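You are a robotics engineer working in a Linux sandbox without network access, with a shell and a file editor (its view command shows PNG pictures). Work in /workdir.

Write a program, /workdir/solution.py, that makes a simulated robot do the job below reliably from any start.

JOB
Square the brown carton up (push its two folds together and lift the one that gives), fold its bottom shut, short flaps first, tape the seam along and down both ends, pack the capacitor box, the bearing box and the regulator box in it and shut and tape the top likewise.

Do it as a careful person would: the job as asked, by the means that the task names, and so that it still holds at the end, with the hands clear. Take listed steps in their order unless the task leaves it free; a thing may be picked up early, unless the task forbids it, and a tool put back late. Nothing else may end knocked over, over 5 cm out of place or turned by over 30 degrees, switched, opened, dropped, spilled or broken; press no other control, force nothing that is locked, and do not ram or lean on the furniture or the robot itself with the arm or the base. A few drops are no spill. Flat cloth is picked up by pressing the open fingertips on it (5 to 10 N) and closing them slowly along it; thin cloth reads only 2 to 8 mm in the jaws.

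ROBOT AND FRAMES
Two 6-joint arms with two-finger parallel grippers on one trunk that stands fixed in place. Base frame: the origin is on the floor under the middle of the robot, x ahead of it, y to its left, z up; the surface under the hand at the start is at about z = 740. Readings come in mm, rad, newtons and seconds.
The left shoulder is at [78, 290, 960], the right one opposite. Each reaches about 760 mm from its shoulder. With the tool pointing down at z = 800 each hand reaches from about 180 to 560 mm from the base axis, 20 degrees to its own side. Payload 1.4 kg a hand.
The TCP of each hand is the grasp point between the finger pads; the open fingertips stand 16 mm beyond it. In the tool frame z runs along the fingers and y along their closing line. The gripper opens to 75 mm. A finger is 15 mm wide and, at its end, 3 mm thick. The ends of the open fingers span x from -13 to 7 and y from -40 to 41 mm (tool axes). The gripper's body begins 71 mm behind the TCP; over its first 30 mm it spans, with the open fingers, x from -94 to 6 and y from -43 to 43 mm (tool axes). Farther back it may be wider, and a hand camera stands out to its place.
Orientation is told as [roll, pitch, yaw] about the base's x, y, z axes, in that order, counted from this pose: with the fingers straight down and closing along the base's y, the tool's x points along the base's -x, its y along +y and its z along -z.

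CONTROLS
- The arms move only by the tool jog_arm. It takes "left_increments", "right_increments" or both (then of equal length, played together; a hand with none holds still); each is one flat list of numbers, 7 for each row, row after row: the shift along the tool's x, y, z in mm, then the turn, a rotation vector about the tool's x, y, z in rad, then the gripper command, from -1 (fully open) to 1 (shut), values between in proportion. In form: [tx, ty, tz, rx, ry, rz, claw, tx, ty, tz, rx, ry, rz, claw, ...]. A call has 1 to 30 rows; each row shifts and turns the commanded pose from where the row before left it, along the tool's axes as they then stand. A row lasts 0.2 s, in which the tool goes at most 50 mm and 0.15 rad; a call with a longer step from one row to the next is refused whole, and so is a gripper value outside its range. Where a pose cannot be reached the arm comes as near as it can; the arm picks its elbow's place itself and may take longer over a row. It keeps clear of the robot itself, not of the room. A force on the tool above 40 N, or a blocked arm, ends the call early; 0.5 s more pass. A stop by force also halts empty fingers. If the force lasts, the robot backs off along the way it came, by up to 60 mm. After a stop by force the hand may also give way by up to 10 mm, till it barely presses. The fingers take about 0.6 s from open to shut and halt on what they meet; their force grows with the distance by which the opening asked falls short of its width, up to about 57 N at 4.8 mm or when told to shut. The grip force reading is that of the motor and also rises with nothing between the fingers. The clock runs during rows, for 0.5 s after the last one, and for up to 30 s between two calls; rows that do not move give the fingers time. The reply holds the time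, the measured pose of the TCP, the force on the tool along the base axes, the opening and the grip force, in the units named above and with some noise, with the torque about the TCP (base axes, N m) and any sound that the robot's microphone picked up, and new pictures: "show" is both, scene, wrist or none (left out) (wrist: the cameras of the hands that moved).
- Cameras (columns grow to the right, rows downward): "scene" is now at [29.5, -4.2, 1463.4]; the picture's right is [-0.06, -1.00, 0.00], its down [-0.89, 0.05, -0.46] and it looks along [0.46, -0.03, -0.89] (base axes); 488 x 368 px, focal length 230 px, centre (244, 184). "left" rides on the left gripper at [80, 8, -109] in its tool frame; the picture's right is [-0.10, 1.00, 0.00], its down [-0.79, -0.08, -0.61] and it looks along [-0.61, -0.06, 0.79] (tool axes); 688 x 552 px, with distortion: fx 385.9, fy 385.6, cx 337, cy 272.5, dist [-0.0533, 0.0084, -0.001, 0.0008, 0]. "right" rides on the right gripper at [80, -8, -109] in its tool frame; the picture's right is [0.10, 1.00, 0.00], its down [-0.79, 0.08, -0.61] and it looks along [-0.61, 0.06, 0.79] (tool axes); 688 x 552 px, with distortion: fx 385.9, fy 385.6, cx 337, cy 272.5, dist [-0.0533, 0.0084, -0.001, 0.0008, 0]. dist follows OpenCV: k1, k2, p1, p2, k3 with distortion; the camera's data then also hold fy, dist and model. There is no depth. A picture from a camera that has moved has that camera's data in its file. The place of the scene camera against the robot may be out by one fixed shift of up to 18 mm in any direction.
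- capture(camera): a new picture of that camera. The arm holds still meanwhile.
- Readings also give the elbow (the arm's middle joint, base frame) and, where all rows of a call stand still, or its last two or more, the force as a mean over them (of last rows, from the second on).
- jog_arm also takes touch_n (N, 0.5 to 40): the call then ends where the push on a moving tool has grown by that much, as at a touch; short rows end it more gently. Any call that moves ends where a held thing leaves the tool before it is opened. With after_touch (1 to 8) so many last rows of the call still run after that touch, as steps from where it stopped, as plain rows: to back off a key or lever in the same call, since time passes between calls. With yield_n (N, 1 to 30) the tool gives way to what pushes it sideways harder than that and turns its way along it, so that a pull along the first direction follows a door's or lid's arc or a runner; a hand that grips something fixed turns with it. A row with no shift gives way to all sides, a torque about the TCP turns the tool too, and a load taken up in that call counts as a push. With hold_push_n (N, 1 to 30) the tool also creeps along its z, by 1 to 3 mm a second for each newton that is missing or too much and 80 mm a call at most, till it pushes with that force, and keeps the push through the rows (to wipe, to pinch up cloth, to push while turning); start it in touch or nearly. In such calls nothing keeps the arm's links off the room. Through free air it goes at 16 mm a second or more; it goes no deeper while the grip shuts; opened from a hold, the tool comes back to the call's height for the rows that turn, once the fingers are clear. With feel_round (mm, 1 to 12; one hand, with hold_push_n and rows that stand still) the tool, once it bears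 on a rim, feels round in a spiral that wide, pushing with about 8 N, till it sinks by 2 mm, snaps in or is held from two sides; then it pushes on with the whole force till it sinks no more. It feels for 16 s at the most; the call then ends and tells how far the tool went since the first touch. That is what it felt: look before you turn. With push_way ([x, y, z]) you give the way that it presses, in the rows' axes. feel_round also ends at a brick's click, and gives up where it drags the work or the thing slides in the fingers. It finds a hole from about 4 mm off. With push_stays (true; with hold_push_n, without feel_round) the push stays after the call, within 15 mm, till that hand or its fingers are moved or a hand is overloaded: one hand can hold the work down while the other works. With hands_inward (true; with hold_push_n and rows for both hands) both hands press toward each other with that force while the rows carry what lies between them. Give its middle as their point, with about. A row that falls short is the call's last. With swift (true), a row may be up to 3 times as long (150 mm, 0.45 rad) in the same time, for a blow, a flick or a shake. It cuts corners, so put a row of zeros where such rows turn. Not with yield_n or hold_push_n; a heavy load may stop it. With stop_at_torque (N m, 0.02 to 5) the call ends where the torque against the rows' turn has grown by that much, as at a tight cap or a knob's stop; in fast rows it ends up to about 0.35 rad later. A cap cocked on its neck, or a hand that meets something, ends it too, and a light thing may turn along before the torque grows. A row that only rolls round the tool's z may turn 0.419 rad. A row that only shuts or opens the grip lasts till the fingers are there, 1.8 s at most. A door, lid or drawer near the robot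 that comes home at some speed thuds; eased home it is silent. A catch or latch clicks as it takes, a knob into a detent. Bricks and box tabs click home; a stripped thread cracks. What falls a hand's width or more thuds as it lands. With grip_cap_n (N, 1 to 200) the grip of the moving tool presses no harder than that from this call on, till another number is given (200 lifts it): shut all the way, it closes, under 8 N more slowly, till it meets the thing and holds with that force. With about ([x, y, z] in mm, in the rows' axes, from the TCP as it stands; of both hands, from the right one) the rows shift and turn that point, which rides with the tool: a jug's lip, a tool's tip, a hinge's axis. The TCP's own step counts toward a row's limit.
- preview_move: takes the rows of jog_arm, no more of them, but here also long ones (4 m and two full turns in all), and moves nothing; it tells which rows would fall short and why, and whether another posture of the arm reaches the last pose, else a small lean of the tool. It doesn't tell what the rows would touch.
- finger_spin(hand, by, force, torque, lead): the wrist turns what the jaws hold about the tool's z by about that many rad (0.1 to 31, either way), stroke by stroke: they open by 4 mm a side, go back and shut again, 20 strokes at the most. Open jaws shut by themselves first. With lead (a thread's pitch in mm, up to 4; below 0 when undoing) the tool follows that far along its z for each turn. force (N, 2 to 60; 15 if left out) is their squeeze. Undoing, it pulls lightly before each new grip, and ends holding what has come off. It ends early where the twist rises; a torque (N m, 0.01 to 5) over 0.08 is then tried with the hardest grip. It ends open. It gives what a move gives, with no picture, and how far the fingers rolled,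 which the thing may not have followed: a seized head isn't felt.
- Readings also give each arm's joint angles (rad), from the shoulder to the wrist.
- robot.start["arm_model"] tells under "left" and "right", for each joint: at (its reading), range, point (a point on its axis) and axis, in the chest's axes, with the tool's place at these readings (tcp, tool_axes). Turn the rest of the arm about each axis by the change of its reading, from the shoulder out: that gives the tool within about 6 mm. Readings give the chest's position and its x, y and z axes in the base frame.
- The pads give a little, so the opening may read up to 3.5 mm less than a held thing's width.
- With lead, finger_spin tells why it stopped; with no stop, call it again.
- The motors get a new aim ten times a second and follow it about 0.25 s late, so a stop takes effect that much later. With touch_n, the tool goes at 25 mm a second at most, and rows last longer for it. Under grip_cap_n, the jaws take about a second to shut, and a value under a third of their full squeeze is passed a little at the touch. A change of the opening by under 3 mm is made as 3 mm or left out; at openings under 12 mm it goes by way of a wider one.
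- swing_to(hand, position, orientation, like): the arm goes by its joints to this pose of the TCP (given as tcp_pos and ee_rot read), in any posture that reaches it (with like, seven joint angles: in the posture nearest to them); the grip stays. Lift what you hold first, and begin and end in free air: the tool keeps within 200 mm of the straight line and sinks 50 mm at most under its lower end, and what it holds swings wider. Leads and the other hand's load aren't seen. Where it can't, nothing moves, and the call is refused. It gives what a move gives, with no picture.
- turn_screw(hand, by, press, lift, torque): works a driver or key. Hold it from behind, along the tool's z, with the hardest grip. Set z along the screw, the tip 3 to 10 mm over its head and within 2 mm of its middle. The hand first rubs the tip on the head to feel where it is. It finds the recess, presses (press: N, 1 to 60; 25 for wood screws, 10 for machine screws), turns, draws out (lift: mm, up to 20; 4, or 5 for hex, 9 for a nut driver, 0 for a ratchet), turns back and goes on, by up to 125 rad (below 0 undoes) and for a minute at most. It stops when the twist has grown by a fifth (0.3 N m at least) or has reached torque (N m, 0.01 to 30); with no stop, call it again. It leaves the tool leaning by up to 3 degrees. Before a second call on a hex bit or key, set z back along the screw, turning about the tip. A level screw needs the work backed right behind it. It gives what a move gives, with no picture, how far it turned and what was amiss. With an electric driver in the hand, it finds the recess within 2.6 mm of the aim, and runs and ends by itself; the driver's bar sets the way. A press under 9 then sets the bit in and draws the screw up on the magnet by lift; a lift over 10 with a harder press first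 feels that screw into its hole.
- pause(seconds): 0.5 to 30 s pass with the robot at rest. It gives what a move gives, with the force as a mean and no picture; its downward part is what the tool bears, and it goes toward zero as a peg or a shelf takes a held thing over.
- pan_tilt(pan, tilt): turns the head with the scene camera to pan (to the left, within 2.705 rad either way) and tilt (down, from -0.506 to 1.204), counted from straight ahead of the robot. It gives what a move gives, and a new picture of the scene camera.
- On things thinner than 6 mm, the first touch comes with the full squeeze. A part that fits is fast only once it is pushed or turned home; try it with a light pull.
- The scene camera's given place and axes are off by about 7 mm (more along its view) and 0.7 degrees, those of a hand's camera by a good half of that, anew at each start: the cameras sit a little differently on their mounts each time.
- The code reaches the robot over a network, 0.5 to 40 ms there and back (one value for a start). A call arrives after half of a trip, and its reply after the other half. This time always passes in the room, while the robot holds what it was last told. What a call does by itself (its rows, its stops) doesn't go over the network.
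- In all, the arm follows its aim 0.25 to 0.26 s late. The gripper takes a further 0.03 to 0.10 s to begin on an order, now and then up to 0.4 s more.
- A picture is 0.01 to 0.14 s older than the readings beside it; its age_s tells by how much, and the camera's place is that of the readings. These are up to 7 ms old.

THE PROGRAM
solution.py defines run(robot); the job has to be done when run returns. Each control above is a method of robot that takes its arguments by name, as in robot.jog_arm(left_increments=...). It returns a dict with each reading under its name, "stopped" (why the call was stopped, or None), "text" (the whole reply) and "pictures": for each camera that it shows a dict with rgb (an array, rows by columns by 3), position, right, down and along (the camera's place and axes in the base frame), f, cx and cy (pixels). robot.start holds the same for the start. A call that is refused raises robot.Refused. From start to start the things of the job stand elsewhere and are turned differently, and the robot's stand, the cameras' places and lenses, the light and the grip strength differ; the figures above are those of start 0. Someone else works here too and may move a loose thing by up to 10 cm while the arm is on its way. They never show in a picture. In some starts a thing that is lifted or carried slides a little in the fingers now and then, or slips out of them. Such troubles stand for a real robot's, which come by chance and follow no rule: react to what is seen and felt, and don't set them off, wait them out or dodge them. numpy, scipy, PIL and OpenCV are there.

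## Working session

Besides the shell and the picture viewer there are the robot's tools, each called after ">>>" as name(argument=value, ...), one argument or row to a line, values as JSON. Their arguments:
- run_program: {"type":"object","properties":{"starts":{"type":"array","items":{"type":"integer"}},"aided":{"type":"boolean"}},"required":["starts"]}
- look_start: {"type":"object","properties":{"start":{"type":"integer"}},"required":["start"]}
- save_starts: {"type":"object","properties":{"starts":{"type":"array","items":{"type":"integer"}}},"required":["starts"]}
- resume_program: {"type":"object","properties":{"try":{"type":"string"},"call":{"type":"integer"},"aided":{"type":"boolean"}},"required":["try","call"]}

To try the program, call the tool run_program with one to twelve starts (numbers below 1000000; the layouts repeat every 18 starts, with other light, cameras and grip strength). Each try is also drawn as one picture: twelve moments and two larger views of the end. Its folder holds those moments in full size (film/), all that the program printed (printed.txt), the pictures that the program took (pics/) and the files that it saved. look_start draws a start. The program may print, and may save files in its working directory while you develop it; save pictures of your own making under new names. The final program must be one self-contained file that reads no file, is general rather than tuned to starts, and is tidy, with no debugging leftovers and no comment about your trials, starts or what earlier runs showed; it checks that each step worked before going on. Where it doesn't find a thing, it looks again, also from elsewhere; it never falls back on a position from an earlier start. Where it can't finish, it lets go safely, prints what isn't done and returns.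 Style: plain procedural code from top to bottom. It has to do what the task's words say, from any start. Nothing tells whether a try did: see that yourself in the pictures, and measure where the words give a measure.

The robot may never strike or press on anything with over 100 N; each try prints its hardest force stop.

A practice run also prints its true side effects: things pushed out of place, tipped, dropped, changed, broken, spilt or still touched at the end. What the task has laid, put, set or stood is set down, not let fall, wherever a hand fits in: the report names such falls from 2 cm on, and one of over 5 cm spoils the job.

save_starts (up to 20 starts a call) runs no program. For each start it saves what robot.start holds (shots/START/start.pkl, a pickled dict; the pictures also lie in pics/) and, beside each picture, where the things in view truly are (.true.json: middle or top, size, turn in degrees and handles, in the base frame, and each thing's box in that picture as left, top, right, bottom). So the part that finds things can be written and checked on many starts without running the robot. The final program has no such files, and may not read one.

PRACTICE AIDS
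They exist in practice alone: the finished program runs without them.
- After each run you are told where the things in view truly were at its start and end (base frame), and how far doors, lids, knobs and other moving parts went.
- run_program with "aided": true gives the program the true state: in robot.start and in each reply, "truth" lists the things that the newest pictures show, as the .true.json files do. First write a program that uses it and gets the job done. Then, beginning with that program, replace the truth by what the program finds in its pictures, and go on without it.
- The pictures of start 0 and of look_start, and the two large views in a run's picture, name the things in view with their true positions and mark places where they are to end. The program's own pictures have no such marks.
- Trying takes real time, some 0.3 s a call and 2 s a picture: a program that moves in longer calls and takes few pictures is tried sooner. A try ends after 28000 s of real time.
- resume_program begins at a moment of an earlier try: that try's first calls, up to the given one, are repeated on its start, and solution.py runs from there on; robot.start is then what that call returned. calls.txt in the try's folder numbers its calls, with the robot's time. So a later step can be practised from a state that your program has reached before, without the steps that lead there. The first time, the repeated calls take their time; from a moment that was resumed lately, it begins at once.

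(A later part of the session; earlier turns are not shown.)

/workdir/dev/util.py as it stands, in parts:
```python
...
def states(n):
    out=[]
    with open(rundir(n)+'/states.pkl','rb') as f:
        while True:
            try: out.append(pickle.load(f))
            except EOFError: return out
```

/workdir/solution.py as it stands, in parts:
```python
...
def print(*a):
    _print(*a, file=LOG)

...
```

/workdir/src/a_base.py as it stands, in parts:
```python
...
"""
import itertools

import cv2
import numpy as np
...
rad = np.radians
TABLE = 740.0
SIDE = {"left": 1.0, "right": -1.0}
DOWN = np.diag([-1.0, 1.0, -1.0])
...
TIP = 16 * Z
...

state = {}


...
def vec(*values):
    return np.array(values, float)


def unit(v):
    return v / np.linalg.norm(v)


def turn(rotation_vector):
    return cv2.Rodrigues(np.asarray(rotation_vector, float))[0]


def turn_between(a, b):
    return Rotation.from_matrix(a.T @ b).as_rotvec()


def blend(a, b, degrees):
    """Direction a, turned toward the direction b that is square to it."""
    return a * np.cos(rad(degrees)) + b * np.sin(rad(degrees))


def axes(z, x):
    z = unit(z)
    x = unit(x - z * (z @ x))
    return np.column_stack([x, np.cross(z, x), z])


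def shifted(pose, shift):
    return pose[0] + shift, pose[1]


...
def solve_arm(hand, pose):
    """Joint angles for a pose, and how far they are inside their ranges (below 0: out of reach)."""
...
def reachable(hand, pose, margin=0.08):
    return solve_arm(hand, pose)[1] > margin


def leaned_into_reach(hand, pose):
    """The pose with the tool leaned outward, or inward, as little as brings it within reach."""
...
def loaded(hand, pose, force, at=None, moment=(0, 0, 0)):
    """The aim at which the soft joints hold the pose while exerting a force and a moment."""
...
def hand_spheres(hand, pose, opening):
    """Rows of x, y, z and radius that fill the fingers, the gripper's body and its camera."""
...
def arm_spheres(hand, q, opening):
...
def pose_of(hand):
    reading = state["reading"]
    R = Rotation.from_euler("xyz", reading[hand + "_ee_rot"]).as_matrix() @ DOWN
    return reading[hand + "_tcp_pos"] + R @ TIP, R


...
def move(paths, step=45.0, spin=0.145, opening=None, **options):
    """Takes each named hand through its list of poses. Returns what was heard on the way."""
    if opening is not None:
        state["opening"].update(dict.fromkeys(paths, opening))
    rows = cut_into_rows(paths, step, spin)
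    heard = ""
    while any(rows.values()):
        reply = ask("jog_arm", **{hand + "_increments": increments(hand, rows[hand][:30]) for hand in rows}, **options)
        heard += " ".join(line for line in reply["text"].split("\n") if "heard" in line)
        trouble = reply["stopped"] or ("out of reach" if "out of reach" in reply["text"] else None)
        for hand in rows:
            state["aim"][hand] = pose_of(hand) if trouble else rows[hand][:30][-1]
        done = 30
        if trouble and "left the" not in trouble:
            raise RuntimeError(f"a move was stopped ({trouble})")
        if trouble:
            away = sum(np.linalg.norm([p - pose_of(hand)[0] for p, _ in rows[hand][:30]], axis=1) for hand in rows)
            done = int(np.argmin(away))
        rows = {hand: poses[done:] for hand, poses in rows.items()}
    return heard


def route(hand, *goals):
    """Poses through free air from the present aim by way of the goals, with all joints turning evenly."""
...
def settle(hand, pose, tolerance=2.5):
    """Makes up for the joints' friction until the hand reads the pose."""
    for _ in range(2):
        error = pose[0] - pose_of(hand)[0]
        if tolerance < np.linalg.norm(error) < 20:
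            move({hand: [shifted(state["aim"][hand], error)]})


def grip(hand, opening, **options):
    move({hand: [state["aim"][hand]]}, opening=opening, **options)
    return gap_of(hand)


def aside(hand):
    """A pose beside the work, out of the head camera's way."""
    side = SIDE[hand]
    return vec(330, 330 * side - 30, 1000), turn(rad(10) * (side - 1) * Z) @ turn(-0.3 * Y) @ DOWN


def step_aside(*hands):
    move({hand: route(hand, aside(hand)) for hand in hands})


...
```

```bash
cd /workdir/src && python3 - <<'E'
s=open('a_base.py').read()
old=s[s.index("        done = 30\n"):s.index("        rows = {hand: poses[done:]")]
new='''        require(not trouble or "left the tool" in trouble, f"a move was stopped ({trouble})")
        done = int(re.search(r"row (\\d+)", trouble)[1]) - 1 if trouble else 30
'''
s=s.replace(old,new).replace("import itertools\n","import itertools\nimport re\n")
open('a_base.py','w').write(s)
E
cat > c_job.py <<'E'


# ---------------------------------------------------------------- the small boxes

def clearance(spheres, place, yaw, size):
    local = (spheres[:, :3] - place - size[2] / 2 * Z) @ turn(yaw * Z)
    return (np.linalg.norm(np.maximum(np.abs(local) - np.divide(size, 2), 0), axis=1) - spheres[:, 3]).min()


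def box_grasp(name):
    """The most upright grasp that is within reach and clear of the other boxes: pose and span, or None."""
    place, yaw = state["boxes"][name]
    size = BOXES[name]
    choices = []
    for quarter, tilt, twist in itertools.product(range(4), range(-40, 31, 10), (0, -12, 12)):
        span = size[1 - quarter % 2]
        along = turn((yaw + quarter * np.pi / 2 + rad(twist)) * Z) @ X
        R = axes(blend(-Z, along, -tilt), along)
        pose = place + max(11, size[2] - 22) * Z - (5 + tilt / 5) * along, R
        if span < 55 and reachable("left", pose):
            spheres = hand_spheres("left", pose, span + 25)
            room = min([clearance(spheres, *state["boxes"][other], BOXES[other])
                        for other in state["boxes"] if other != name] + [12])
            cost = abs(tilt) + 2 * abs(twist) - 5 * room + abs(solve_arm("left", pose)[0][5])
            choices.append((cost, pose, span))
    return min(choices, key=lambda choice: choice[0])[1:] if choices else None


def above(hand, pose, height):
    return leaned_into_reach(hand, shifted(pose, height * Z))


def draw_nearer(name):
    """Drags a box that no grasp reaches toward the shoulder, with the fingertips on its top."""
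    top = state["boxes"][name][0] + BOXES[name][2] * Z
    out = unit((top - (60, 300, 0)) * (1, 1, 0))
    pose = leaned_into_reach("left", (top + 5 * out, axes(-Z, -out)))
    press = -3 * Z
    move({"left": route("left", above("left", pose, 50))}, opening=15)
    move({"left": [loaded("left", pose, press), loaded("left", shifted(pose, -90 * out), press),
                   shifted(pose, 60 * Z - 90 * out)]}, step=15)
    state["boxes"][name] = state["boxes"][name][0] - 80 * out, state["boxes"][name][1]


def take_box(name):
    """Picks a box up with the left hand and returns the grasp in the box's own frame."""
    for _ in range(6):
        grasp = box_grasp(name)
        if grasp is None:
            draw_nearer(name)
            find_box(name)
            continue
        expected = state["boxes"][name][0]
        move({"left": route("left", above("left", grasp[0], 75))}, opening=75)
        find_box(name)
        again = box_grasp(name)
        if again is None or np.linalg.norm(state["boxes"][name][0] - expected) > 25:
            continue
        pose, span = again
        move({"left": route("left", above("left", pose, 45)) + [pose]}, step=25, opening=span + 25)
        settle("left", pose, 4)
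        grip("left", 0, grip_cap_n=BOX_GRIP)
        pose = pose_of("left")
        move({"left": [above("left", pose, 80)]})
        if abs(gap_of("left") - span) < 6:
            place, yaw = state["boxes"].pop(name)
            return turn(-yaw * Z) @ (pose[0] - place), turn(-yaw * Z) @ again[0][1]
        move({"left": [pose]}, step=25)
        grip("left", 75)
        move({"left": [above("left", pose, 80)]})
    raise RuntimeError(f"the {name} could not be picked up")


def stock_place():
    """A free place on the table to the left of the work."""
    near, left = state["table"]
    places = [vec(x, y, TABLE) for x in np.arange(max(near + 50, 270), 510, 10)
              for y in np.arange(STOCK_EDGE + 20, max(min(left - 55, 420), STOCK_EDGE + 21), 10)]
    room = [min([np.linalg.norm(place - other) for other, _ in state["boxes"].values()] + [105]) for place in places]
    return places[int(np.argmax(room))]


def stock_box(name):
    """Moves a box to where it is out of the way and can be taken from straight above."""
    tip, R = take_box(name)
    place, now = stock_place(), solve_arm("left", state["aim"]["left"])[0]
    choices = []
    for yaw in rad(np.arange(0, 360, 15)):
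        pose = place + turn(yaw * Z) @ tip - 2 * Z, turn(yaw * Z) @ R
        q, margin = solve_arm("left", pose)
        choices.append((10 * (margin < 0.12) + 3 * abs(np.sin(yaw)) + 0.3 * abs(q - now).max(), yaw, pose))
    _, yaw, pose = min(choices, key=lambda choice: choice[0])
    move({"left": route("left", above("left", pose, 70)) + [shifted(pose, 25 * Z), shifted(pose, 10 * Z), pose]})
    grip("left", min(75, gap_of("left") + 22))
    move({"left": [above("left", pose, 80)]})
    state["boxes"][name] = place, yaw


def in_stock(name):
    place = state["boxes"][name][0]
    return place[1] > STOCK_EDGE and np.hypot(place[0] - 60, place[1] - 300) < 460


def clear_work_place():
    for name in sorted(BOXES, key=lambda name: -state["boxes"][name][0][1]):
        if not in_stock(name):
            stock_box(name)
    step_aside("left")


# ---------------------------------------------------------------- opening the carton

def carton_axes():
    """Level directions: along the carton to the right, and across it away from the robot."""
    along = turn(state["carton"]["yaw"] * Z) @ X
    return along, np.cross(Z, along)


def work_place():
    return vec(max(360, state["table"][0] + 110), -20, TABLE)


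def poker(hand, point, along, lean):
    """Shut fingers that lean along the carton with their tip at the point."""
    return leaned_into_reach(hand, (point, axes(blend(-Z, along, lean), np.cross(along, Z))))


def at_folds(middle, along, spare, height, force=0.0):
    return {"left": loaded("left", poker("left", middle - (LENGTH / 2 + spare) * along + height * Z, along, 20),
                           force * along),
            "right": loaded("right", poker("right", middle + (LENGTH / 2 + WIDTH + spare) * along + (height + 2) * Z,
                                           along, 0), -force * along)}


def together(*stations):
    return {hand: [station[hand] for station in stations] for hand in stations[0]}


def slide_flat():
    """Takes the flat carton between two fingertips at its folds and slides it in front of the robot."""
    look_at_carton()
    middle, (along, _) = state["carton"]["at"], carton_axes()
    goal = vec(430, -60, TABLE)
    move({hand: route(hand, pose) for hand, pose in at_folds(middle, along, 16, 70).items()}, opening=0)
    move(together(at_folds(middle, along, 16, -6)), step=20)
    move(together(*(at_folds(middle + t * (goal - middle), unit(along * (1 - t) - Y * t), 0, -2, 6)
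                    for t in (0, 0, 0.2, 0.4, 0.6, 0.8, 1))), step=15)
    state["carton"].update(at=goal, yaw=-np.pi / 2)


def square_up():
    """Pushes the two folds together and lifts the right one over, past square, so that the creases keep."""
    slide_flat()
    along, stop, start = -Y, pose_of("left")[0], pose_of("right")[0]

    def station(force, angle, lean):
        fold = start + WIDTH * (blend(along, Z, angle) - blend(along, Z, 2))
        return {"left": loaded("left", poker("left", stop, along, lean), force * along - 4 * Z),
                "right": loaded("right", poker("right", fold, along, -np.clip((angle - 20) / 4, 0, 15)),
                                force * unit(stop - fold))}

    for stations in (((8, 2, 20), (12, 14, 20)), ((25, 14, 20),), ((15, 18, 20), (10, 25, 25), (6, 35, 30)),
                     ((4, 45, 40), (3, 60, 50), (2, 75, 62), (3, 90, 62), (3, 105, 62), (3, 120, 62), (3, 132, 62))):
        move(together(*(station(*numbers) for numbers in stations)), step=12, spin=0.07)
        note("span", np.linalg.norm(pose_of("left")[0] - pose_of("right")[0]))
    last = station(0, 50, 40)
    away = {"left": poker("left", stop - 40 * along + 70 * Z, along, 30),
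            "right": poker("right", last["right"][0] + 40 * along + 70 * Z, along, 0)}
    move(together(station(0, 110, 62), station(0, 90, 62), station(0, 70, 55), last, away), step=20, spin=0.1)
    step_aside("left", "right")
    state["carton"].update(stance="lying", skew=rad(62))
    look_at_carton()
    require(state["carton"]["skew"] > rad(40), "the carton did not open")


def stand_up():
    """Pinches the upper bottom flap and stands the carton on its top flaps."""
    carton, (along, across) = state["carton"], carton_axes()
    wall = WIDTH * blend(along, Z, np.degrees(carton["skew"]))
    start = carton["at"] + wall + 5 * Z - 89 * across
    R = axes(blend(across, -Z, 8), along)
    move({"right": route("right", (start - 30 * across + 130 * Z, R))
          + [(start - 55 * across + height * Z, R) for height in (60, 10)]}, opening=75)
    move({"right": [(start, R)]}, step=20)
    require(1 < grip("right", 0, grip_cap_n=200) < 6, "the flap was missed")
    goal = vec(work_place()[0], -130, TABLE)
    end = goal + turn(-np.pi / 2 * along) @ wall / 2 + (HEIGHT / 2 + FLAP + 89) * Z
    move({"right": [(start + t * (end - start) + (8 * t + 50 * np.sin(np.pi * t)) * Z, turn(-rad(77) * t * along) @ R)
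                    for t in (0.2, 0.4, 0.6, 0.8, 1)]}, step=20, spin=0.1)
    move({"right": [(end, state["aim"]["right"][1])]}, step=8)
    grip("right", 75)
    move({"right": [(end - 10 * across + 70 * Z, turn(-rad(55) * along) @ R)]})
    step_aside("right")
    carton.update(stance="inverted", at=goal)
    look_at_carton()


# ---------------------------------------------------------------- flaps

def rim_height():
    """Height of the long flaps' hinges on the side that is up."""
    return TABLE + HEIGHT + (FLAP if state["carton"]["stance"] == "inverted" else BOARD / 2)


def long_hinge(side):
    """Middle of the hinge of the far (side 1) or the near (side -1) long flap."""
    carton, (along, across) = state["carton"], carton_axes()
    wall = WIDTH * blend(along, across, np.degrees(carton["skew"]))
    return carton["at"] + side * (wall + BOARD * across) / 2 + (rim_height() - TABLE) * Z


def fold_short_flap(holder, pusher):
    """One hand holds the near long flap; the other pushes the short flap on its side well past shut."""
    def hold(hinge, toward):
        return hinge - HOLD_BACK * toward + 42 * Z, axes(toward - Z, -toward)

    toward = SIDE[holder] * carton_axes()[0]
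    pinch = hold(long_hinge(-1), toward)
    move({holder: route(holder, shifted(pinch, 70 * Z - 30 * toward)) + [shifted(pinch, h * Z) for h in (60, 30, 0)]},
         opening=75)
    require(1 < grip(holder, 0, grip_cap_n=200) < 6, "the long flap was missed")
    out = -SIDE[holder] * Y
    rim = work_place() + (rim_height() - TABLE) * Z
    pinch = hold(rim - (WIDTH + BOARD) / 2 * X, out)

    def push(angle, hinge):
        outward = blend(out, Z, max(angle, 0))
        tip = hinge + PUSH_RADIUS * (np.cos(rad(max(angle, 0))) * Z - np.sin(rad(angle)) * out) + 4 * outward
        return tip, axes(blend(-Z, -out, np.interp(angle, (10, 110), (45, 0))), out)

    hinge = rim + (LENGTH + BOARD) / 2 * out - BOARD * Z
    move({holder: [pinch, loaded(holder, pinch, -4 * Z)]}, step=20)
    move({pusher: route(pusher, shifted(push(-60, hinge), 40 * out + 10 * Z))}, opening=60)
    move({pusher: [push(-10, hinge)]}, step=12)
    angle, force, radial = -5.0, 1.5, 0.0
    for _ in range(22):
        goal = min(angle + 14, DEEPEST + 3)
        press = force * blend(out, Z, max(angle, 0))
        state["opening"][pusher] = np.interp(goal, (50, 90), (60, 15))
        move({pusher: [loaded(pusher, push(goal, hinge), radial * blend(Z, -out, angle) - press)],
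              holder: [loaded(holder, pinch, 0.8 * press * (1, 1, 0) - 4 * Z)]}, step=12)
        hinge[:2] = (pose_of(holder)[0] + (HOLD_BACK + (LENGTH + BOARD) / 2) * out + WIDTH / 2 * X)[:2]
        arm = pose_of(pusher)[0] - 4 * blend(out, Z, max(angle, 0)) - hinge
        reached = np.degrees(np.arctan2(-arm @ out, arm[2]))
        note("F %.1f %.1f angle %.0f r %.0f" % (force, radial, reached, np.hypot(arm @ out, arm[2])))
        force = np.clip(force + 0.1 * (goal + 3 - reached), 0, 10)
        radial = np.clip(0.7 * radial + 0.15 * (PUSH_RADIUS - np.hypot(arm @ out, arm[2])), -3, 3)
        angle = reached
        if angle > DEEPEST - 3:
            break
    back = [push(a, hinge) for a in np.linspace(angle, 75, 4)]
    move({pusher: back + [shifted(push(60, hinge), 30 * Z + 60 * out)], holder: [loaded(holder, pinch, -2 * Z)]}, step=25)
    grip(holder, 75)
    move({holder: [shifted(pinch, 65 * Z)]})
    step_aside("left", "right")
    state["carton"].update(at=work_place(), yaw=-np.pi / 2, skew=np.pi / 2)
    state["carton"]["flaps"][pusher] = 88.0
    look_at_carton()


def fold_right_flap():
    fold_short_flap("left", "right")


def fold_left_flap():
    fold_short_flap("right", "left")


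def crease_long_flap(side, carry):
    """Pinches the left end of a long flap and rolls it over its hinge, first carrying the carton if asked."""
    carton = state["carton"]

    def pinch(angle, depth=24, radius=55):
        along, across = carton_axes()
        up = blend(Z, -side * across, angle)
        return long_hinge(side) + (depth - LENGTH / 2) * along + radius * up, axes(along - 0.35 * up, -up)

    move({"left": route("left", pinch(0, -40, 100)) + [pinch(0, -30, 60)]}, opening=45)
    move({"left": [pinch(0)]}, step=20)
    require(1 < grip("left", 0, grip_cap_n=200) < 6, "the long flap was missed")
    if carry:
        carton.update(at=TAPE_PLACE.copy(), yaw=TAPE_YAW)
        move({"left": [pinch(0)]}, step=20, spin=0.08)
    along, across = carton_axes()
    move({"left": [loaded("left", pinch(angle), -7 * Z, long_hinge(side) - 30 * along, side * min(angle / 40, 0.35) * along)
                   for angle in (0, 0, 10, 20, 35, 50, 65, 78)]}, step=10, spin=0.1)
    note("rolled", np.degrees(turn_between(pinch(78)[1], pose_of("left")[1])))
    move({"left": [pinch(65), pinch(43)]}, step=12)
    grip("left", 30)
    move({"left": [pinch(43, -40)]})
    carton["flaps"]["far" if side > 0 else "near"] = 43.0
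    look_at_carton()


def crease_far_flap():
    crease_long_flap(1, True)


def crease_near_flap():
    crease_long_flap(-1, False)


# ---------------------------------------------------------------- the tape gun

def gun_grasp(place, yaw):
    """The grasp on the handle of the lying gun, turned as little as the wrist needs."""
    tip = place + turn(yaw * Z) @ GUN_GRASP[0]
    for extra in rad(np.arange(0, 40)):
        pose = tip, turn((yaw + extra) * Z) @ GUN_GRASP[1]
        if reachable("right", pose, 0.04):
            return pose
    raise RuntimeError("the tape gun lies where the wrist cannot take it")


def carrying_gun(pose, force=0 * Z):
    """The aim that holds the gun at the hand's pose and presses its roller with a force."""
    G = pose[1] @ state["gun in hand"][1].T
    origin = pose[0] - G @ state["gun in hand"][0]
    moment = np.cross(G @ (ROLLER - GUN_BALANCE), force) / 1000
    return loaded("right", pose, GUN_WEIGHT * Z + force, origin + G @ GUN_BALANCE, moment)


def gun_aim(roller, along, lean, force=0 * Z):
    """The aim for the gun upright on its roller, with its handle leaning against the carton's direction."""
    down = blend(-Z, along, lean)
    G = axes(np.cross(down, blend(along, Z, lean)), down)
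    tip, R = state["gun in hand"]
    return carrying_gun((roller + G @ (tip - ROLLER), G @ R), force)


def gun_waiting():
    return gun_aim(vec(440, -490, 900), turn(rad(-75) * Z) @ X, 0)


def take_gun():
    find_gun()
    pose = gun_grasp(*state["gun"])
    move({"right": route("right", above("right", pose, 110))}, opening=60)
    find_gun()
    pose = gun_grasp(*state["gun"])
    state.setdefault("gun home", pose)
    move({"right": [shifted(pose, 60 * Z), pose]}, step=20)
    settle("right", pose)
    require(17 < grip("right", 0, grip_cap_n=200) < 28, "the tape gun's handle was missed")
    state["gun in hand"] = GUN_GRASP
    move({"right": [carrying_gun(shifted(pose, height * Z)) for height in (10, 70)]}, step=25)
    move({"right": route("right", gun_waiting())})
    measure_gun_in_hand()


def lay_gun(pose):
    move({"right": route("right", gun_waiting(), carrying_gun(shifted(pose, 70 * Z)))})
    move({"right": [carrying_gun(shifted(pose, 20 * Z)), pose]}, step=12)
    grip("right", 60)
    del state["gun in hand"]
    move({"right": [shifted(pose, 60 * Z), above("right", pose, 120)]})
    G = pose[1] @ GUN_GRASP[1].T
    state["gun"] = pose[0] - G @ GUN_GRASP[0], np.arctan2(G[1, 0], G[0, 0])
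    step_aside("right")


def rest_gun():
    lay_gun(gun_grasp(vec(375, -540, TABLE + GUN_HALF), rad(25)))


def return_gun():
    lay_gun(state["gun home"])


def seam_top():
    return state["carton"]["at"] + (rim_height() + BOARD / 2 - TABLE) * Z


def roll(*stations):
    """Runs the roller through stations: place along the seam, height over it, lean, and the push both ways."""
    along, _ = carton_axes()
    heard = move({"right": [gun_aim(seam_top() + place * along + height * Z, along, lean, push * along - press * Z)
                            for place, height, lean, push, press in stations]}, step=10)
    note("roll", stations[-1], heard)
    return heard


def press_flaps():
    (along, _), top = carton_axes(), seam_top()
    R = axes(along - Z, -along)
    move({"left": route("left", (top - 130 * along + 100 * Z, R)) + [(top - 40 * along + 70 * Z, R)]}, opening=75)
    move({"left": [loaded("left", (top - 40 * along + height * Z, R), -force * Z)
                   for height, force in ((45, 0), (25, 3), (10, 6), (0, 12), (0, 16))]}, step=12)
    look_at_carton()


def start_tape():
    (along, across), top = carton_axes(), seam_top()
    move({"right": route("right", gun_aim(top + 160 * along + 30 * Z, along, -10))})
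    aim_roller()
    roll((150, -55, -10, 0, 0), (135, -55, -10, 0, 0), (124, -55, -10, -5, 0))
    roll((124, -30, -10, -5, 0), (124, -5, -5, -5, 0))
    roll((124, 5, -3, -2, 0), (118, 15, -2, -1, 0), (110, 18, -2, 0, 1))
    roll((100, 12, -2, -1, 6), (50, 12, 0, 0, 8), (40, 12, 0, 0, 14), (30, 12, 0, 0, 16))
    picture("left")


def hold_far_edge():
    (along, across), top = carton_axes(), seam_top()
    hold = top - 80 * along + 60 * across, axes(blend(blend(along, -across, 45), -Z, 24), -Z)
    now = pose_of("left")
    move({"left": [now, shifted(now, 30 * Z - 20 * along)]})
    move({"left": route("left", shifted(hold, 25 * Z))}, opening=0)
    move({"left": [hold, loaded("left", hold, -10 * Z)]}, step=15)


def finish_tape():
    roll((0, 12, 5, -1, 8), (-70, 12, 30, -1, 6), (-100, 12, 45, -1, 5))
    roll((-114, 12, 52, 0, 3), (-122, 8, 55, 1, 2), (-124, 0, 55, 3, 1))
    roll((-124, -15, 55, 4, 0), (-124, -35, 55, 4, 0))
    roll((-124, -58, 55, 4, 0))
    picture("left")
    for lean in (45, 35, 25, 15):
        if "snap" in roll((-124, -58, lean, 4, 0)):
            break
    roll((-165, -50, 25, 0, 0), (-165, 50, 25, 0, 0))


def leave_tape():
    (along, across), top = carton_axes(), seam_top()
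    move({"right": [gun_aim(top + 60 * Z, along, 10), gun_aim(top + 160 * along + 60 * Z, along, 0), gun_waiting()]})
    now = pose_of("left")
    move({"left": [now, shifted(now, 50 * Z - 30 * along)]})
    step_aside("left")
    state["carton"]["flaps"].update(near=90.0, far=90.0)
    look_at_carton()


# ---------------------------------------------------------------- turning over and packing

def turn_over():
    """Takes the carton between its end walls, rolls it over with the left wrist and sets it down upright."""
    carton = state["carton"]
    look_at_carton()
    start, start_yaw = carton["at"] + (FLAP + HEIGHT - SPIT_HEIGHT) * Z, carton["yaw"]
    end = work_place() + (SPIT_HEIGHT + BOARD / 2) * Z

    def station(way, lift, angle, force, spare=0.0, pitch=0.0):
        along = turn((start_yaw + way * (PACK_YAW - start_yaw)) * Z) @ X
        across = np.cross(Z, along)
        middle = start + way * (end - start) + lift * Z
        half = (LENGTH / 2 + BOARD + spare) * along
        carried = 0.45 * Z * (lift > 0)
        driver = middle - half, axes(blend(along, -Z, pitch), blend(-Z, across, angle))
        pivot = middle + half + 2 * along, axes(blend(blend(across, -Z, 55), -along, 33), blend(-Z, -across, 55))
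        return {"left": loaded("left", driver, force * along + carried),
                "right": loaded("right", pivot, -force * along + carried)}

    state["opening"].update(left=36, right=0)
    move({hand: route(hand, above(hand, pose, 60), pose) for hand, pose in station(0, 0, 90, 0, 30).items()})
    move(together(station(0, 0, 90, 0, 0), station(0, 0, 90, 7)), step=10)
    note("squeezed")
    move(together(station(0, 30, 90, 7), station(0.1, 65, 90, 7)), step=15)
    note("lifted")
    move(together(*(station(way, 62 + 40 * way, 90 - 180 * (way - 0.1) / 0.8, 7) for way in np.linspace(0.2, 0.5, 4))), step=20)
    note("half")
    move(together(*(station(way, 62 + 40 * way, 90 - 180 * (way - 0.1) / 0.8, 7) for way in np.linspace(0.6, 0.9, 4))), step=20)
    note("turned")
    move(together(station(1, 50, -90, 7), station(1, 20, -90, 7, 0, 8), station(1, -3, -90, 7, 0, 15)), step=12)
    note("down")
    move(together(station(1, 0, -90, 0, 0, 15), station(1, 10, -90, 0, 35, 25), station(1, 130, -90, 0, 35, 40)), step=25)
    step_aside("left", "right")
    carton.update(stance="upright", at=work_place(), yaw=PACK_YAW, flaps=dict.fromkeys(carton["flaps"], 0.0))
    look_at_carton()


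def pack_box(name, offset, tilt, floor):
    """Sets a box down in the carton, so far across from its middle, with the hand leaning off the wall."""
    tip, _ = take_box(name)
    move({"left": route("left", aside("left"))})
    look_at_carton()
    along, across = carton_axes()
    R = axes(blend(-Z, across, tilt), -along)
    middle = state["carton"]["at"] + 7 * along
    pose = middle + offset * across + (floor + tip[2]) * Z, R
    entry = [leaned_into_reach("left", (middle + (height + tip[2]) * Z, axes(-Z, -along))) for height in (205, 130)]
    move({"left": route("left", above("left", shifted(entry[0], -100 * along), 10), entry[0]) + entry[1:]})
    picture("left")
    move({"left": [shifted(pose, 25 * Z)]}, step=20)
    settle("left", shifted(pose, 25 * Z))
    move({"left": [shifted(state["aim"]["left"], -27 * Z)]}, step=10)
    note("down")
    grip("left", gap_of("left") + 12)
    move({"left": [shifted(pose, 25 * Z)] + entry[::-1]}, step=30)
    picture("left")
    step_aside("left")


def pack_capacitor():
    pack_box("capacitor box", 42, 20, 2 * BOARD + 5)


def pack_regulator():
    pack_box("regulator box", -10, 0, 2 * BOARD - 2)


def pack_bearing():
    pack_box("bearing box", -10, 0, 2 * BOARD - 2 + BOXES["regulator box"][2])
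    look_at_carton()


SHUT = (fold_right_flap, fold_left_flap, take_gun, crease_far_flap, crease_near_flap, press_flaps, start_tape,
        hold_far_edge, finish_tape, leave_tape)
STEPS = (survey, clear_work_place, square_up, stand_up, *SHUT, rest_gun, turn_over,
         pack_capacitor, pack_regulator, pack_bearing, *SHUT, return_gun)


def begin(robot):
    state.clear()
    state.update(robot=robot, reading={name: value for name, value in robot.start.items() if name != "pictures"})
    state.update(aim={hand: pose_of(hand) for hand in SIDE}, opening={hand: 75.0 for hand in SIDE})
E
python3 - <<'E'
s=open('/workdir/src/a_base.py').read()
s=s.replace('''state = {}
''','''LENGTH, WIDTH, HEIGHT, FLAP, BOARD = 220.0, 150.0, 100.6, 76.8, 3.5
BOXES = {"capacitor box": (75, 36, 36), "regulator box": (70, 50, 45), "bearing box": (50, 40, 28)}
BOX_GRIP = 10
STOCK_EDGE = 262.0
HOLD_BACK, PUSH_RADIUS, DEEPEST = 65.0, 62.0, 162.0
TAPE_PLACE, TAPE_YAW = np.array([405.0, -240.0, TABLE]), rad(-64)
SPIT_HEIGHT, PACK_YAW = 67.0, rad(-72)

GUN_HALF, GUN_WEIGHT = 29.0, 5.5
ROLLER, GUN_BALANCE = np.array([141.5, -50.5, 0]), np.array([10.0, -10, -3])
GUN_GRASP = np.array([-42.0, -17, -20]), Rotation.from_euler("xy", (180, -20), degrees=True).as_matrix()

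state = {}
''')
open('/workdir/src/a_base.py','w').write(s)
E
cat > b_truth.py <<'E'


def picture(camera):
    return ask("capture", camera=camera)["pictures"][camera]


def survey():
    step_aside("left", "right")
    ask("pan_tilt", pan=-0.15, tilt=1.0)
    state["table"] = (260.0, 340.0)
    state["carton"] = dict(stance="flat", skew=rad(2), flaps=dict.fromkeys(("near", "far", "left", "right"), 0.0))
    state["boxes"] = {}
    for name in BOXES:
        t = DEV["all"][name]
        state["boxes"][name] = vec(*t["centre"][:2], TABLE), rad(t["yaw"])
    state["carton"].update(true_state())


def find_box(name):
    picture("left")
    if not DEV["dry"]:
        t = DEV["all"][name]
        state["boxes"][name] = vec(*t["centre"][:2], TABLE), rad(t["yaw"])


def look_at_carton():
    picture("scene")
    if not DEV["dry"]:
        state["carton"].update(true_state())


def find_gun():
    picture("right")
    if not DEV["dry"] or "gun" not in state:
        t = DEV["all"]["red tape gun"]
        state["gun"] = vec(*t["centre"]), rad(t["yaw"])


def measure_gun_in_hand():
    picture("right")
    true_grasp()


def aim_roller():
    picture("left")
    picture("scene")
    true_grasp()
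E
cat > devwrap.py <<'E'


import pickle, time, os, traceback
np.set_printoptions(precision=1, suppress=True, linewidth=200)
DEV = {"n": 0, "truth": {}, "all": {}, "dry": False, "theta": np.pi / 2}
LOG = open("log.txt", "a", buffering=1) if "/runs/" in os.getcwd() else None


def log(*a):
    print(*a, file=LOG)


def take_truth(r):
    if "truth" in r:
        DEV["truth"] = {t["name"].replace("brown carton ", ""): t for t in r["truth"]}
        DEV["all"].update(DEV["truth"])


_ask = ask
def ask(control, **kw):
    r = _ask(control, **kw)
    DEV["n"] += 1
    take_truth(r)
    std = ('tcp_pos', 'ee_rot', '_ft_', 'finger_', 'joint angles', 'elbow', 'chest', 'head', 'time', 'joints allow', 'pictures', 'stops so far', 'mean force')
    extra = [l for l in r["text"].split("\n") if not any(s in l.split(':')[0] for s in std) and l != 'heard: rip']
    if extra and control == "jog_arm":
        log("  ##", DEV["n"], extra)
    if not DEV["dry"]:
        for c, p in (r.get("pictures") or {}).items():
            cv2.imwrite(f"c{DEV['n']:04d}_{c}.png", p["rgb"][:, :, ::-1])
        dump(control, {c: {k: v for k, v in p.items() if k != 'rgb'} for c, p in (r.get("pictures") or {}).items()})
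    return r


def dump(kind, extra):
    keep = {k: v for k, v in state.items() if k != "robot" and (kind == "step" or k not in ("empty", "view"))}
    with open("states.pkl", "ab") as f:
        pickle.dump((DEV["n"], kind, keep, DEV, extra), f)


def true_walls(theta):
    d = vec(np.cos(theta), 0, np.sin(theta)); n = vec(np.sin(theta), 0, -np.cos(theta))
    return {"front": (-75 * d, X, -Z, 110, 50.3), "back": (75 * d, X, Z, 110, 50.3), "left": (-110 * X, d, -n, 75, 46.8), "right": (110 * X, d, n, 75, 46.8)}


def true_carton(T=None):
    T = T or DEV["truth"]
    for k in ("left wall", "right wall", "back wall"):
        if k in T:
            DEV["theta"] = rad(T[k]["now"] if k != "back wall" else 180 - T[k]["now"])
    th = DEV["theta"]
    A, B = [], []
    for k, (m, a, n, hl, hh) in true_walls(th).items():
        t = T.get("brown carton" if k == "front" else k + " wall")
        if t:
            A.append(m + 1.75 * n); B.append(t["centre"])
            if "axis" in t:
                A.append(m + 1.75 * n - 100 * Y); B.append(vec(*t["centre"]) + 100 * vec(*t["axis"]))
        for e, s in (("top", 1), ("bottom", -1)):
            t = T.get(f"{k} {e} flap")
            if t:
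                p = m + 1.75 * n + s * hh * Y
                A.append(p); B.append(t["pivot"])
                A.append(p + 100 * np.cross(s * Y, -n)); B.append(vec(*t["pivot"]) + 100 * vec(*t["axis"]))
                A.append(p + 38.4 * (s * Y * np.cos(rad(t["now"])) - n * np.sin(rad(t["now"])))); B.append(t["centre"])
    if len(A) < 3:
        return None
    A, B = np.array(A), np.array(B, float)
    R = Rotation.align_vectors(B - B.mean(0), A - A.mean(0))[0].as_matrix()
    return B.mean(0) - R @ A.mean(0), R, th


def true_state(T=None):
    cc = true_carton(T)
    if cc is None:
        return {}
    c, C, th = cc
    if C[2, 2] > .7:
        c = c + C @ true_walls(th)["front"][0]
    elif C[2, 1] > .7:
        th = np.pi - th
    return dict(at=vec(*c[:2], TABLE), yaw=np.arctan2(C[1, 0], C[0, 0]), skew=th)


def true_gun():
    t = DEV["truth"].get("red tape gun")
    if not t or DEV["dry"]:
        return None
    p, R = pose_of("right"); G = R @ GUN_GRASP[1].T
    a, b = unit(G @ vec(93.5, 17, 0)), unit(vec(*t["centre"]) - t["handles"][0])
    return vec(*t["centre"]), turn(np.cross(a, b)) @ G


def true_grasp():
    g = true_gun()
    if g:
        p, R = pose_of("right")
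        state["gun in hand"] = g[1].T @ (p - g[0]), g[1].T @ R
        log("  grasp", state["gun in hand"][0], np.degrees(Rotation.from_matrix(state["gun in hand"][1] @ GUN_GRASP[1].T).as_rotvec()))


def note(*a):
    if DEV["dry"]:
        return
    T = DEV["truth"]; cc = true_carton(); more = []
    if cc:
        c, C, th = cc
        more = ["| w=%.0f" % np.degrees(th), " ".join(sorted("".join(w[0] for w in k.split()[1::-1]) + f"={t['now']:.0f}" for k, t in T.items() if "flap" in k and abs(t['now']) > 1.5 and not (C[2, 1] > .7 and 'bottom' in k and abs(t['now'] - 90) < 3))),
                c.round(), "yaw %.0f" % np.degrees(np.arctan2(C[1, 0], C[0, 0]))]
        if abs(C[2]).max() < .9995:
            more += ["tilt", np.degrees(np.arcsin(C[2].clip(-1, 1))).round()]
        if a and a[0] == "roll":
            B = np.array([C[:, 0], np.cross(Z, C[:, 0]), Z]); top = c + 52 * Z; g = true_gun()
            p, R = pose_of("right"); G = R @ state["gun in hand"][1].T
            more += ["roller", (B @ (p + G @ (ROLLER - state["gun in hand"][0]) - top)).round(), "lean %.0f" % np.degrees(np.arctan2(G[:, 0] @ B[0], -G[2, 0]))]
            if g:
                more += ["true", (B @ (g[0] + g[1] @ ROLLER - top)).round()]
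    log(" ", DEV["n"], *a, *more)


def run(robot):
    begin(robot)
    take_truth(robot.start)
    first = 0
    if RESUME:
        with open(f"/workdir/runs/{RESUME[0]}/states.pkl", "rb") as f:
            while True:
                n, kind, s, d, extra = pickle.load(f)
                if kind == "step" and n == RESUME[1]:
                    state.update(s); DEV.update(d, dry=DEV["dry"])
                    first = [i for i, st in enumerate(STEPS) if st.__name__ == extra[0]][extra[1]]
                    break
    t0 = time.time()
    try:
        for i in range(first, min(len(STEPS), first + COUNT) + 1):
            name = STEPS[i].__name__ if i < len(STEPS) else "end"
            DEV["step"] = name
            if not DEV["dry"]:
                dump("step", (name, sum(s.__name__ == name for s in STEPS[:i])))
            note("==", name, "t=%.0f real=%.0f" % (state["reading"]["time"], time.time() - t0))
            if i < min(len(STEPS), first + COUNT):
                STEPS[i]()
    except Exception:
        log(traceback.format_exc()[-700:])
        note("failed")
E
cat > dry.py <<'E'
"""kinematic dry run of solution.py: reach margins, gaps between arms, to the pole, table, leaflet and the carton"""
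import os,pickle,sys,json,numpy as np
os.makedirs('/tmp/dry',exist_ok=True); os.chdir('/tmp/dry')
exec(compile(open('/workdir/solution.py').read(),'/workdir/solution.py','exec'))
if 'def true_state' in open('/workdir/solution.py').read():
    _old={f.__name__ for f in STEPS}; exec(open('/workdir/src/b_truth.py').read()); STEPS=tuple(globals().get(f.__name__,f) for f in STEPS)
DEV['dry']=True
K=os.environ.get('START','17'); start=pickle.load(open(f'/workdir/shots/{K}/start.pkl','rb')); start['truth']=json.load(open(f'/workdir/shots/{K}/pics/000_scene.true.json'))['things']
DEV['all']['red tape gun']={'centre':[450,-600,769],'yaw':8}
worst={}; clock={}
def low(k,v,info=''):
    w=worst.setdefault(DEV['step']+'/'+state.get('carton',{}).get('stance','')[:3],{})
    if v<w.get(k,(1e9,))[0]: w[k]=(v,DEV['n']+1,info)
def require(c,m): pass
_gap=gap_of
class Any(float):
    def __sub__(s,o): return 0.
def gap_of(h): return Any(45.)
class R:
    start=start; t=0
    def jog_arm(s,**kw):
        P={h:state['aim'][h] for h in SIDE}; out={}
        rows={h:np.reshape(kw[h+'_increments'],(-1,7)) for h in SIDE if h+'_increments' in kw}
        n=len(next(iter(rows.values()))); s.t+=.2*n+.5; clock[DEV['step']]=clock.get(DEV['step'],0)+.2*n+.5
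        for i in range(n):
            A={}
            for h in SIDE:
                if h in rows:
                    r=rows[h][i]; assert np.linalg.norm(r[:3])<=50 and np.linalg.norm(r[3:6])<=.15 and abs(r[6])<=1,r
                    p,Q=P[h]; Q2=Q@turn(r[3:6]); P[h]=(p-Q@TIP+Q@r[:3]+Q2@TIP,Q2)
                q,m=solve_arm(h,P[h]); low('reach',m*100,h+str(q.round(1))); A[h]=a=arm_spheres(h,q,state['opening'][h])
                low('pole',(np.hypot(a[:,0],a[:,1])-a[:,3]-40).min(),h)
                b=a[:-72]; low('table',(b[:,2]-b[:,3]-740).min(),h)
                d=(573+(a[:,2]-740)*.364-a[:,0])*.94-a[:,3]; d=np.maximum(np.maximum(d,a[:,2]-a[:,3]-1005),a[:,1]-a[:,3]-120)
                if K=='17': low('leaf',d.min(),h)
                c=state.get('carton',{})
                if c.get('stance') in('inverted','upright') and DEV['step'] not in('turn_over',) and not DEV['step'].startswith('pack'):
                    low('carton',clearance(b,c['at'],c['yaw'],(227,157,rim_height()-740+77*np.cos(rad(min(c['flaps'].values()))))),h)
            a,b=A['left'],A['right']; d=np.linalg.norm(a[:,None,:3]-b[None,:,:3],axis=2)-a[:,None,3]-b[None,:,3]
            low('arms',d.min(),str(tuple(map(int,np.unravel_index(d.argmin(),d.shape)))))
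        for h in SIDE:
            out[h+'_tcp_pos']=P[h][0]-P[h][1]@TIP; out[h+'_ee_rot']=Rotation.from_matrix(P[h][1]@DOWN).as_euler('xyz')
        return dict(out,stopped=None,text='time: 0\nheard: rip',time=s.t)
    def capture(s,**kw): return dict(stopped=None,text='',pictures=start['pictures'])
    pan_tilt=pause=capture
r=R(); run(r)
lim=dict(reach=5,pole=35,table=12,leaf=25,arms=35,carton=10)
for k,w in worst.items():
    bad={a:(round(v[0]),)+v[1:] for a,v in w.items() if v[0]<lim[a]}
    if bad: print(k,bad)
print('dry end',DEV['n'],'calls',round(r.t),'s', {k:round(v) for k,v in clock.items()} if len(sys.argv)>1 else '')
E
cat > mk <<'E'
#!/bin/bash
# ./mk [count] [run call] ; LOOK=b_look.py for vision
cd /workdir/src
R=None; [ -n "$2" ] && R="('$(basename $(ls -d ../runs/$2_* | tail -1))',$3)"
(cat a_base.py ${LOOK:-b_truth.py} c_job.py devwrap.py $EXTRA; echo "RESUME=$R; COUNT=${1:-99}") > ../solution.py
[ -z "$NODRY" ] && python3 dry.py $V
E
chmod +x mk; V=1 ./mk
```

```text
Traceback (most recent call last):
  File "/workdir/solution.py", line 963, in run
    STEPS[i]()
    ~~~~~~~~^^
  File "/workdir/solution.py", line 760, in turn_over
    move({hand: route(hand, above(hand, pose, 60), pose) for hand, pose in station(0, 0, 90, 0, 30).items()})
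                ~~~~~^^^^^^^^^^^^^^^^^^^^^^^^^^^^^^^^^^^
  File "/workdir/solution.py", line 224, in route
    raise RuntimeError(f"the {hand} hand cannot reach {goal[0].round()}")
RuntimeError: the left hand cannot reach [ 342. -111.  850.]

clear_work_place/fla {'leaf': (5, 6, 'left')}
square_up/fla {'table': (4, 28, 'left')}
stand_up/lyi {'reach': (3, 32, 'right[ 1.1  0.6  2.8 -1.5  2.7 -1.3]')}
fold_right_flap/inv {'carton': (-31, 53, 'right'), 'arms': (23, 55, '(101, 42)')}
fold_left_flap/inv {'carton': (-31, 73, 'left'), 'arms': (24, 75, '(34, 65)')}
press_flaps/inv {'carton': (-30, 106, 'left')}
start_tape/inv {'carton': (-16, 108, 'left')}
hold_far_edge/inv {'carton': (-16, 116, 'left')}
dry end 139 calls 236 s {'survey': 2, 'clear_work_place': 21, 'square_up': 25, 'stand_up': 17, 'fold_right_flap': 28, 'fold_left_flap': 28, 'take_gun': 14, 'crease_far_flap': 19, 'crease_near_flap': 14, 'press_flaps': 7, 'start_tape': 13, 'hold_far_edge': 5, 'finish_tape': 21, 'leave_tape': 8, 'rest_gun': 14}
```

```bash
cd /workdir/src && cat > /workdir/src/sub <<'E'
#!/usr/bin/env python3
"""usage: sub FILE <<< 'old\n===>\nnew\n=====\nold2...'"""
import sys
f=sys.argv[1]; s=open(f).read()
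for blk in sys.stdin.read().rstrip('\n').split('\n=====\n'):
    old,new=(blk+'\n').split('\n===>\n'); new=new[:-1]
    if '\n...\n' in old:
        a,b=old.split('\n...\n'); assert s.count(a)==1,(s.count(a),a); i=s.index(a); j=s.index(b,i+len(a))+len(b); s=s[:i]+new+s[j:]
    else:
        assert s.count(old)==1,(s.count(old),old); s=s.replace(old,new)
open(f,'w').write(s)
E
chmod +x sub
./sub a_base.py <<'E'
65.0, 62.0, 162.0
===>
45.0, 62.0, 162.0
E
./sub c_job.py <<'E'
HOLD_BACK * toward + 42 * Z
===>
HOLD_BACK * toward + 48 * Z
=====
for h in (60, 30, 0)]},
         opening=75)
===>
for h in (55, 25, 0)]},
         opening=45)
=====
    grip(holder, 75)
===>
    grip(holder, 45)
=====
np.interp(angle, (10, 110), (45, 0))
===>
np.interp(angle, (10, 100, 165), (45, 33, 3))
=====
        driver = middle - half, axes
===>
        driver = middle - half - 20 * np.sin(rad(pitch)) * along, axes
=====
    move({hand: route(hand, above(hand, pose, 60), pose) for
...
step=25)
===>
    move({hand: route(hand, above(hand, pose, 80), pose) for hand, pose in station(0, 0, 90, 0, 30, 15).items()})
    move(together(station(0, 0, 90, 0, 0, 15), station(0, 0, 90, 7, 0, 15)), step=10)
    note("squeezed")
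    move(together(station(0, 30, 90, 7, 0, 12), station(0, 100, 90, 7)), step=15)
    note("lifted")
    move(together(*(station(0, 100, angle, 7) for angle in (60, 30, 0))), step=20)
    note("half")
    move(together(*(station(0, 100, angle, 7) for angle in (-30, -60, -90))), step=20)
    note("turned")
    move(together(station(0.5, 80, -90, 7, 0, 20), station(1, 40, -90, 7, 0, 30)), step=25)
    move(together(station(1, -3, -90, 7, 0, 32)), step=10)
    note("down")
    move(together(station(1, 0, -90, 0, 0, 32), station(1, 10, -90, 0, 30, 40), station(1, 130, -90, 0, 30, 45)), step=25)
E
V=1 ./mk
```

```text
clear_work_place/fla {'leaf': (5, 6, 'left')}
square_up/fla {'table': (4, 28, 'left')}
stand_up/lyi {'reach': (3, 32, 'right[ 1.1  0.6  2.8 -1.5  2.7 -1.3]')}
fold_right_flap/inv {'carton': (-31, 53, 'right')}
fold_left_flap/inv {'carton': (-31, 73, 'left')}
press_flaps/inv {'carton': (-30, 106, 'left')}
start_tape/inv {'carton': (-16, 108, 'left')}
hold_far_edge/inv {'carton': (-16, 116, 'left')}
turn_over/inv {'reach': (-4, 143, 'right[-0.3  0.6  1.2  1.6  0.7 -1. ]')}
fold_right_flap/upr {'carton': (-31, 209, 'right')}
fold_left_flap/upr {'carton': (-31, 229, 'left')}
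press_flaps/upr {'carton': (-22, 262, 'left')}
start_tape/upr {'carton': (-16, 264, 'left')}
hold_far_edge/upr {'carton': (-16, 272, 'left')}
dry end 294 calls 483 s {'survey': 2, 'clear_work_place': 21, 'square_up': 25, 'stand_up': 17, 'fold_right_flap': 56, 'fold_left_flap': 55, 'take_gun': 28, 'crease_far_flap': 37, 'crease_near_flap': 28, 'press_flaps': 15, 'start_tape': 26, 'hold_far_edge': 10, 'finish_tape': 43, 'leave_tape': 15, 'rest_gun': 14, 'turn_over': 24, 'pack_capacitor': 18, 'pack_regulator': 17, 'pack_bearing': 17, 'return_gun': 14}
```

```bash
cd /workdir/src && ./sub c_job.py <<'E'
blend(across, -Z, 55), -along, 33), blend(-Z, -across, 55))
===>
blend(across, -Z, 42), -along, 33), blend(-Z, -across, 42))
E
./mk 15 | grep -v carton
```

```text
clear_work_place/fla {'leaf': (5, 6, 'left')}
square_up/fla {'table': (4, 28, 'left')}
stand_up/lyi {'reach': (3, 32, 'right[ 1.1  0.6  2.8 -1.5  2.7 -1.3]')}
dry end 138 calls 236 s 
```

>>> run_program(
  starts=[17],
  aided=true,
)

```text
start 17: the program ran to its end; ended at 264 s after 154 calls; force stops 0; side effects: spares back bottom is still touched; picture: runs/049_start17/film.png
truly, at the start (base frame, mm): brown carton middle [290.0, -25.0, 742.0], turned -90.0 degrees; capacitor box middle [392.0, 158.0, 758.0], turned -68.0 degrees; brown carton inside top [245.0, -25.0, 818.0], turned -90.0 degrees; bearing box middle [414.0, 297.0, 754.0], turned 44.0 degrees; regulator box middle [501.0, 176.0, 762.0], turned 169.0 degrees; brown carton left wall middle [290.0, 10.0, 748.0], turned to 2.0 degrees (shut 90.0, open 0.0); brown carton front bottom flap middle [201.0, -25.0, 742.0], turned to 0.0 degrees (shut 90.0, open 0.0); brown carton left bottom flap middle [205.0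, 10.0, 748.0], turned to 0.0 degrees (shut 90.0, open 0.0); brown carton back wall middle [290.0, -175.0, 751.0], turned to 178.0 degrees (shut 90.0, open 0.0); brown carton back bottom flap middle [201.0, -175.0, 751.0], turned to 0.0 degrees (shut 90.0, open 0.0); brown carton left top flap middle [375.0, 10.0, 748.0], turned to 0.0 degrees (shut 90.0, open 0.0); brown carton front top flap middle [379.0, -25.0, 742.0], turned to 0.0 degrees (shut 90.0, open 0.0); brown carton back top flap middle [379.0, -175.0, 751.0], turned to 0.0 degrees (shut 90.0, open 0.0); carton leaflet middle [669.0, -100.0, 873.0], turned -90.0 degrees; red tape gun middle [304.0, -466.0, 769.0], turned 10.0 degrees
truly, at the end (base frame, mm): brown carton middle [330.0, 133.0, 938.0], turned -3.0 degrees; capacitor box middle [511.0, 282.0, 758.0], turned 1.0 degrees; brown carton back bottom flap middle [378.0, 295.0, 961.0], turned to 12.5 degrees (shut 90.0, open 0.0); brown carton left bottom flap middle [309.0, 219.0, 1007.0], turned to 91.0 degrees (shut 90.0, open 0.0); brown carton back wall middle [310.0, 282.0, 906.0], turned to 92.6 degrees (shut 90.0, open 0.0); brown carton left wall middle [250.0, 212.0, 1009.0], turned to 87.4 degrees (shut 90.0, open 0.0); brown carton front bottom flap middle [397.0, 158.0, 990.0], turned to 6.8 degrees (shut 90.0, open 0.0); brown carton right bottom flap middle [401.0, 218.0, 892.0], turned to 90.9 degrees (shut 90.0, open 0.0); brown carton left top flap middle [186.0, 192.0, 957.0], turned to 1.4 degrees (shut 90.0, open 0.0); brown carton right wall middle [390.0, 204.0, 835.0], turned to 87.4 degrees (shut 90.0, open 0.0); brown carton front top flap middle [263.0, 112.0, 884.0], turned to -0.4 degrees (shut 90.0, open 0.0);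 red tape gun middle [375.0, -544.0, 769.0], turned 23.0 degrees
truly, parts that move: brown carton left wall turns from 90 (shut) to 0 (open) degrees: 2 at the start, 2 to 131.2 on the way, 87.4 at the end; brown carton front bottom flap turns from 90 (shut) to 0 (open) degrees: 0 at the start, -7.7 to 77.9 on the way, 6.8 at the end; brown carton left bottom flap turns from 90 (shut) to 0 (open) degrees: 0 at the start, -0.8 to 172 on the way, 91 at the end; brown carton back wall turns from 90 (shut) to 0 (open) degrees: 178 at the start, 48.8 to 178 on the way, 92.6 at the end; brown carton back bottom flap turns from 90 (shut) to 0 (open) degrees: 0 at the start, -5.9 to 79.3 on the way, 12.5 at the end; brown carton left top flap turns from 90 (shut) to 0 (open) degrees: 0 at the start, -2 to 1.7 on the way, 1.4 at the end; brown carton front top flap turns from 90 (shut) to 0 (open) degrees: 0 at the start, -1.1 to 4.1 on the way, -0.4 at the end; brown carton back top flap turns from 90 (shut) to 0 (open) degrees: 0 at the start, -0.1 to 3.4 on the way, 0.4 at the end
```

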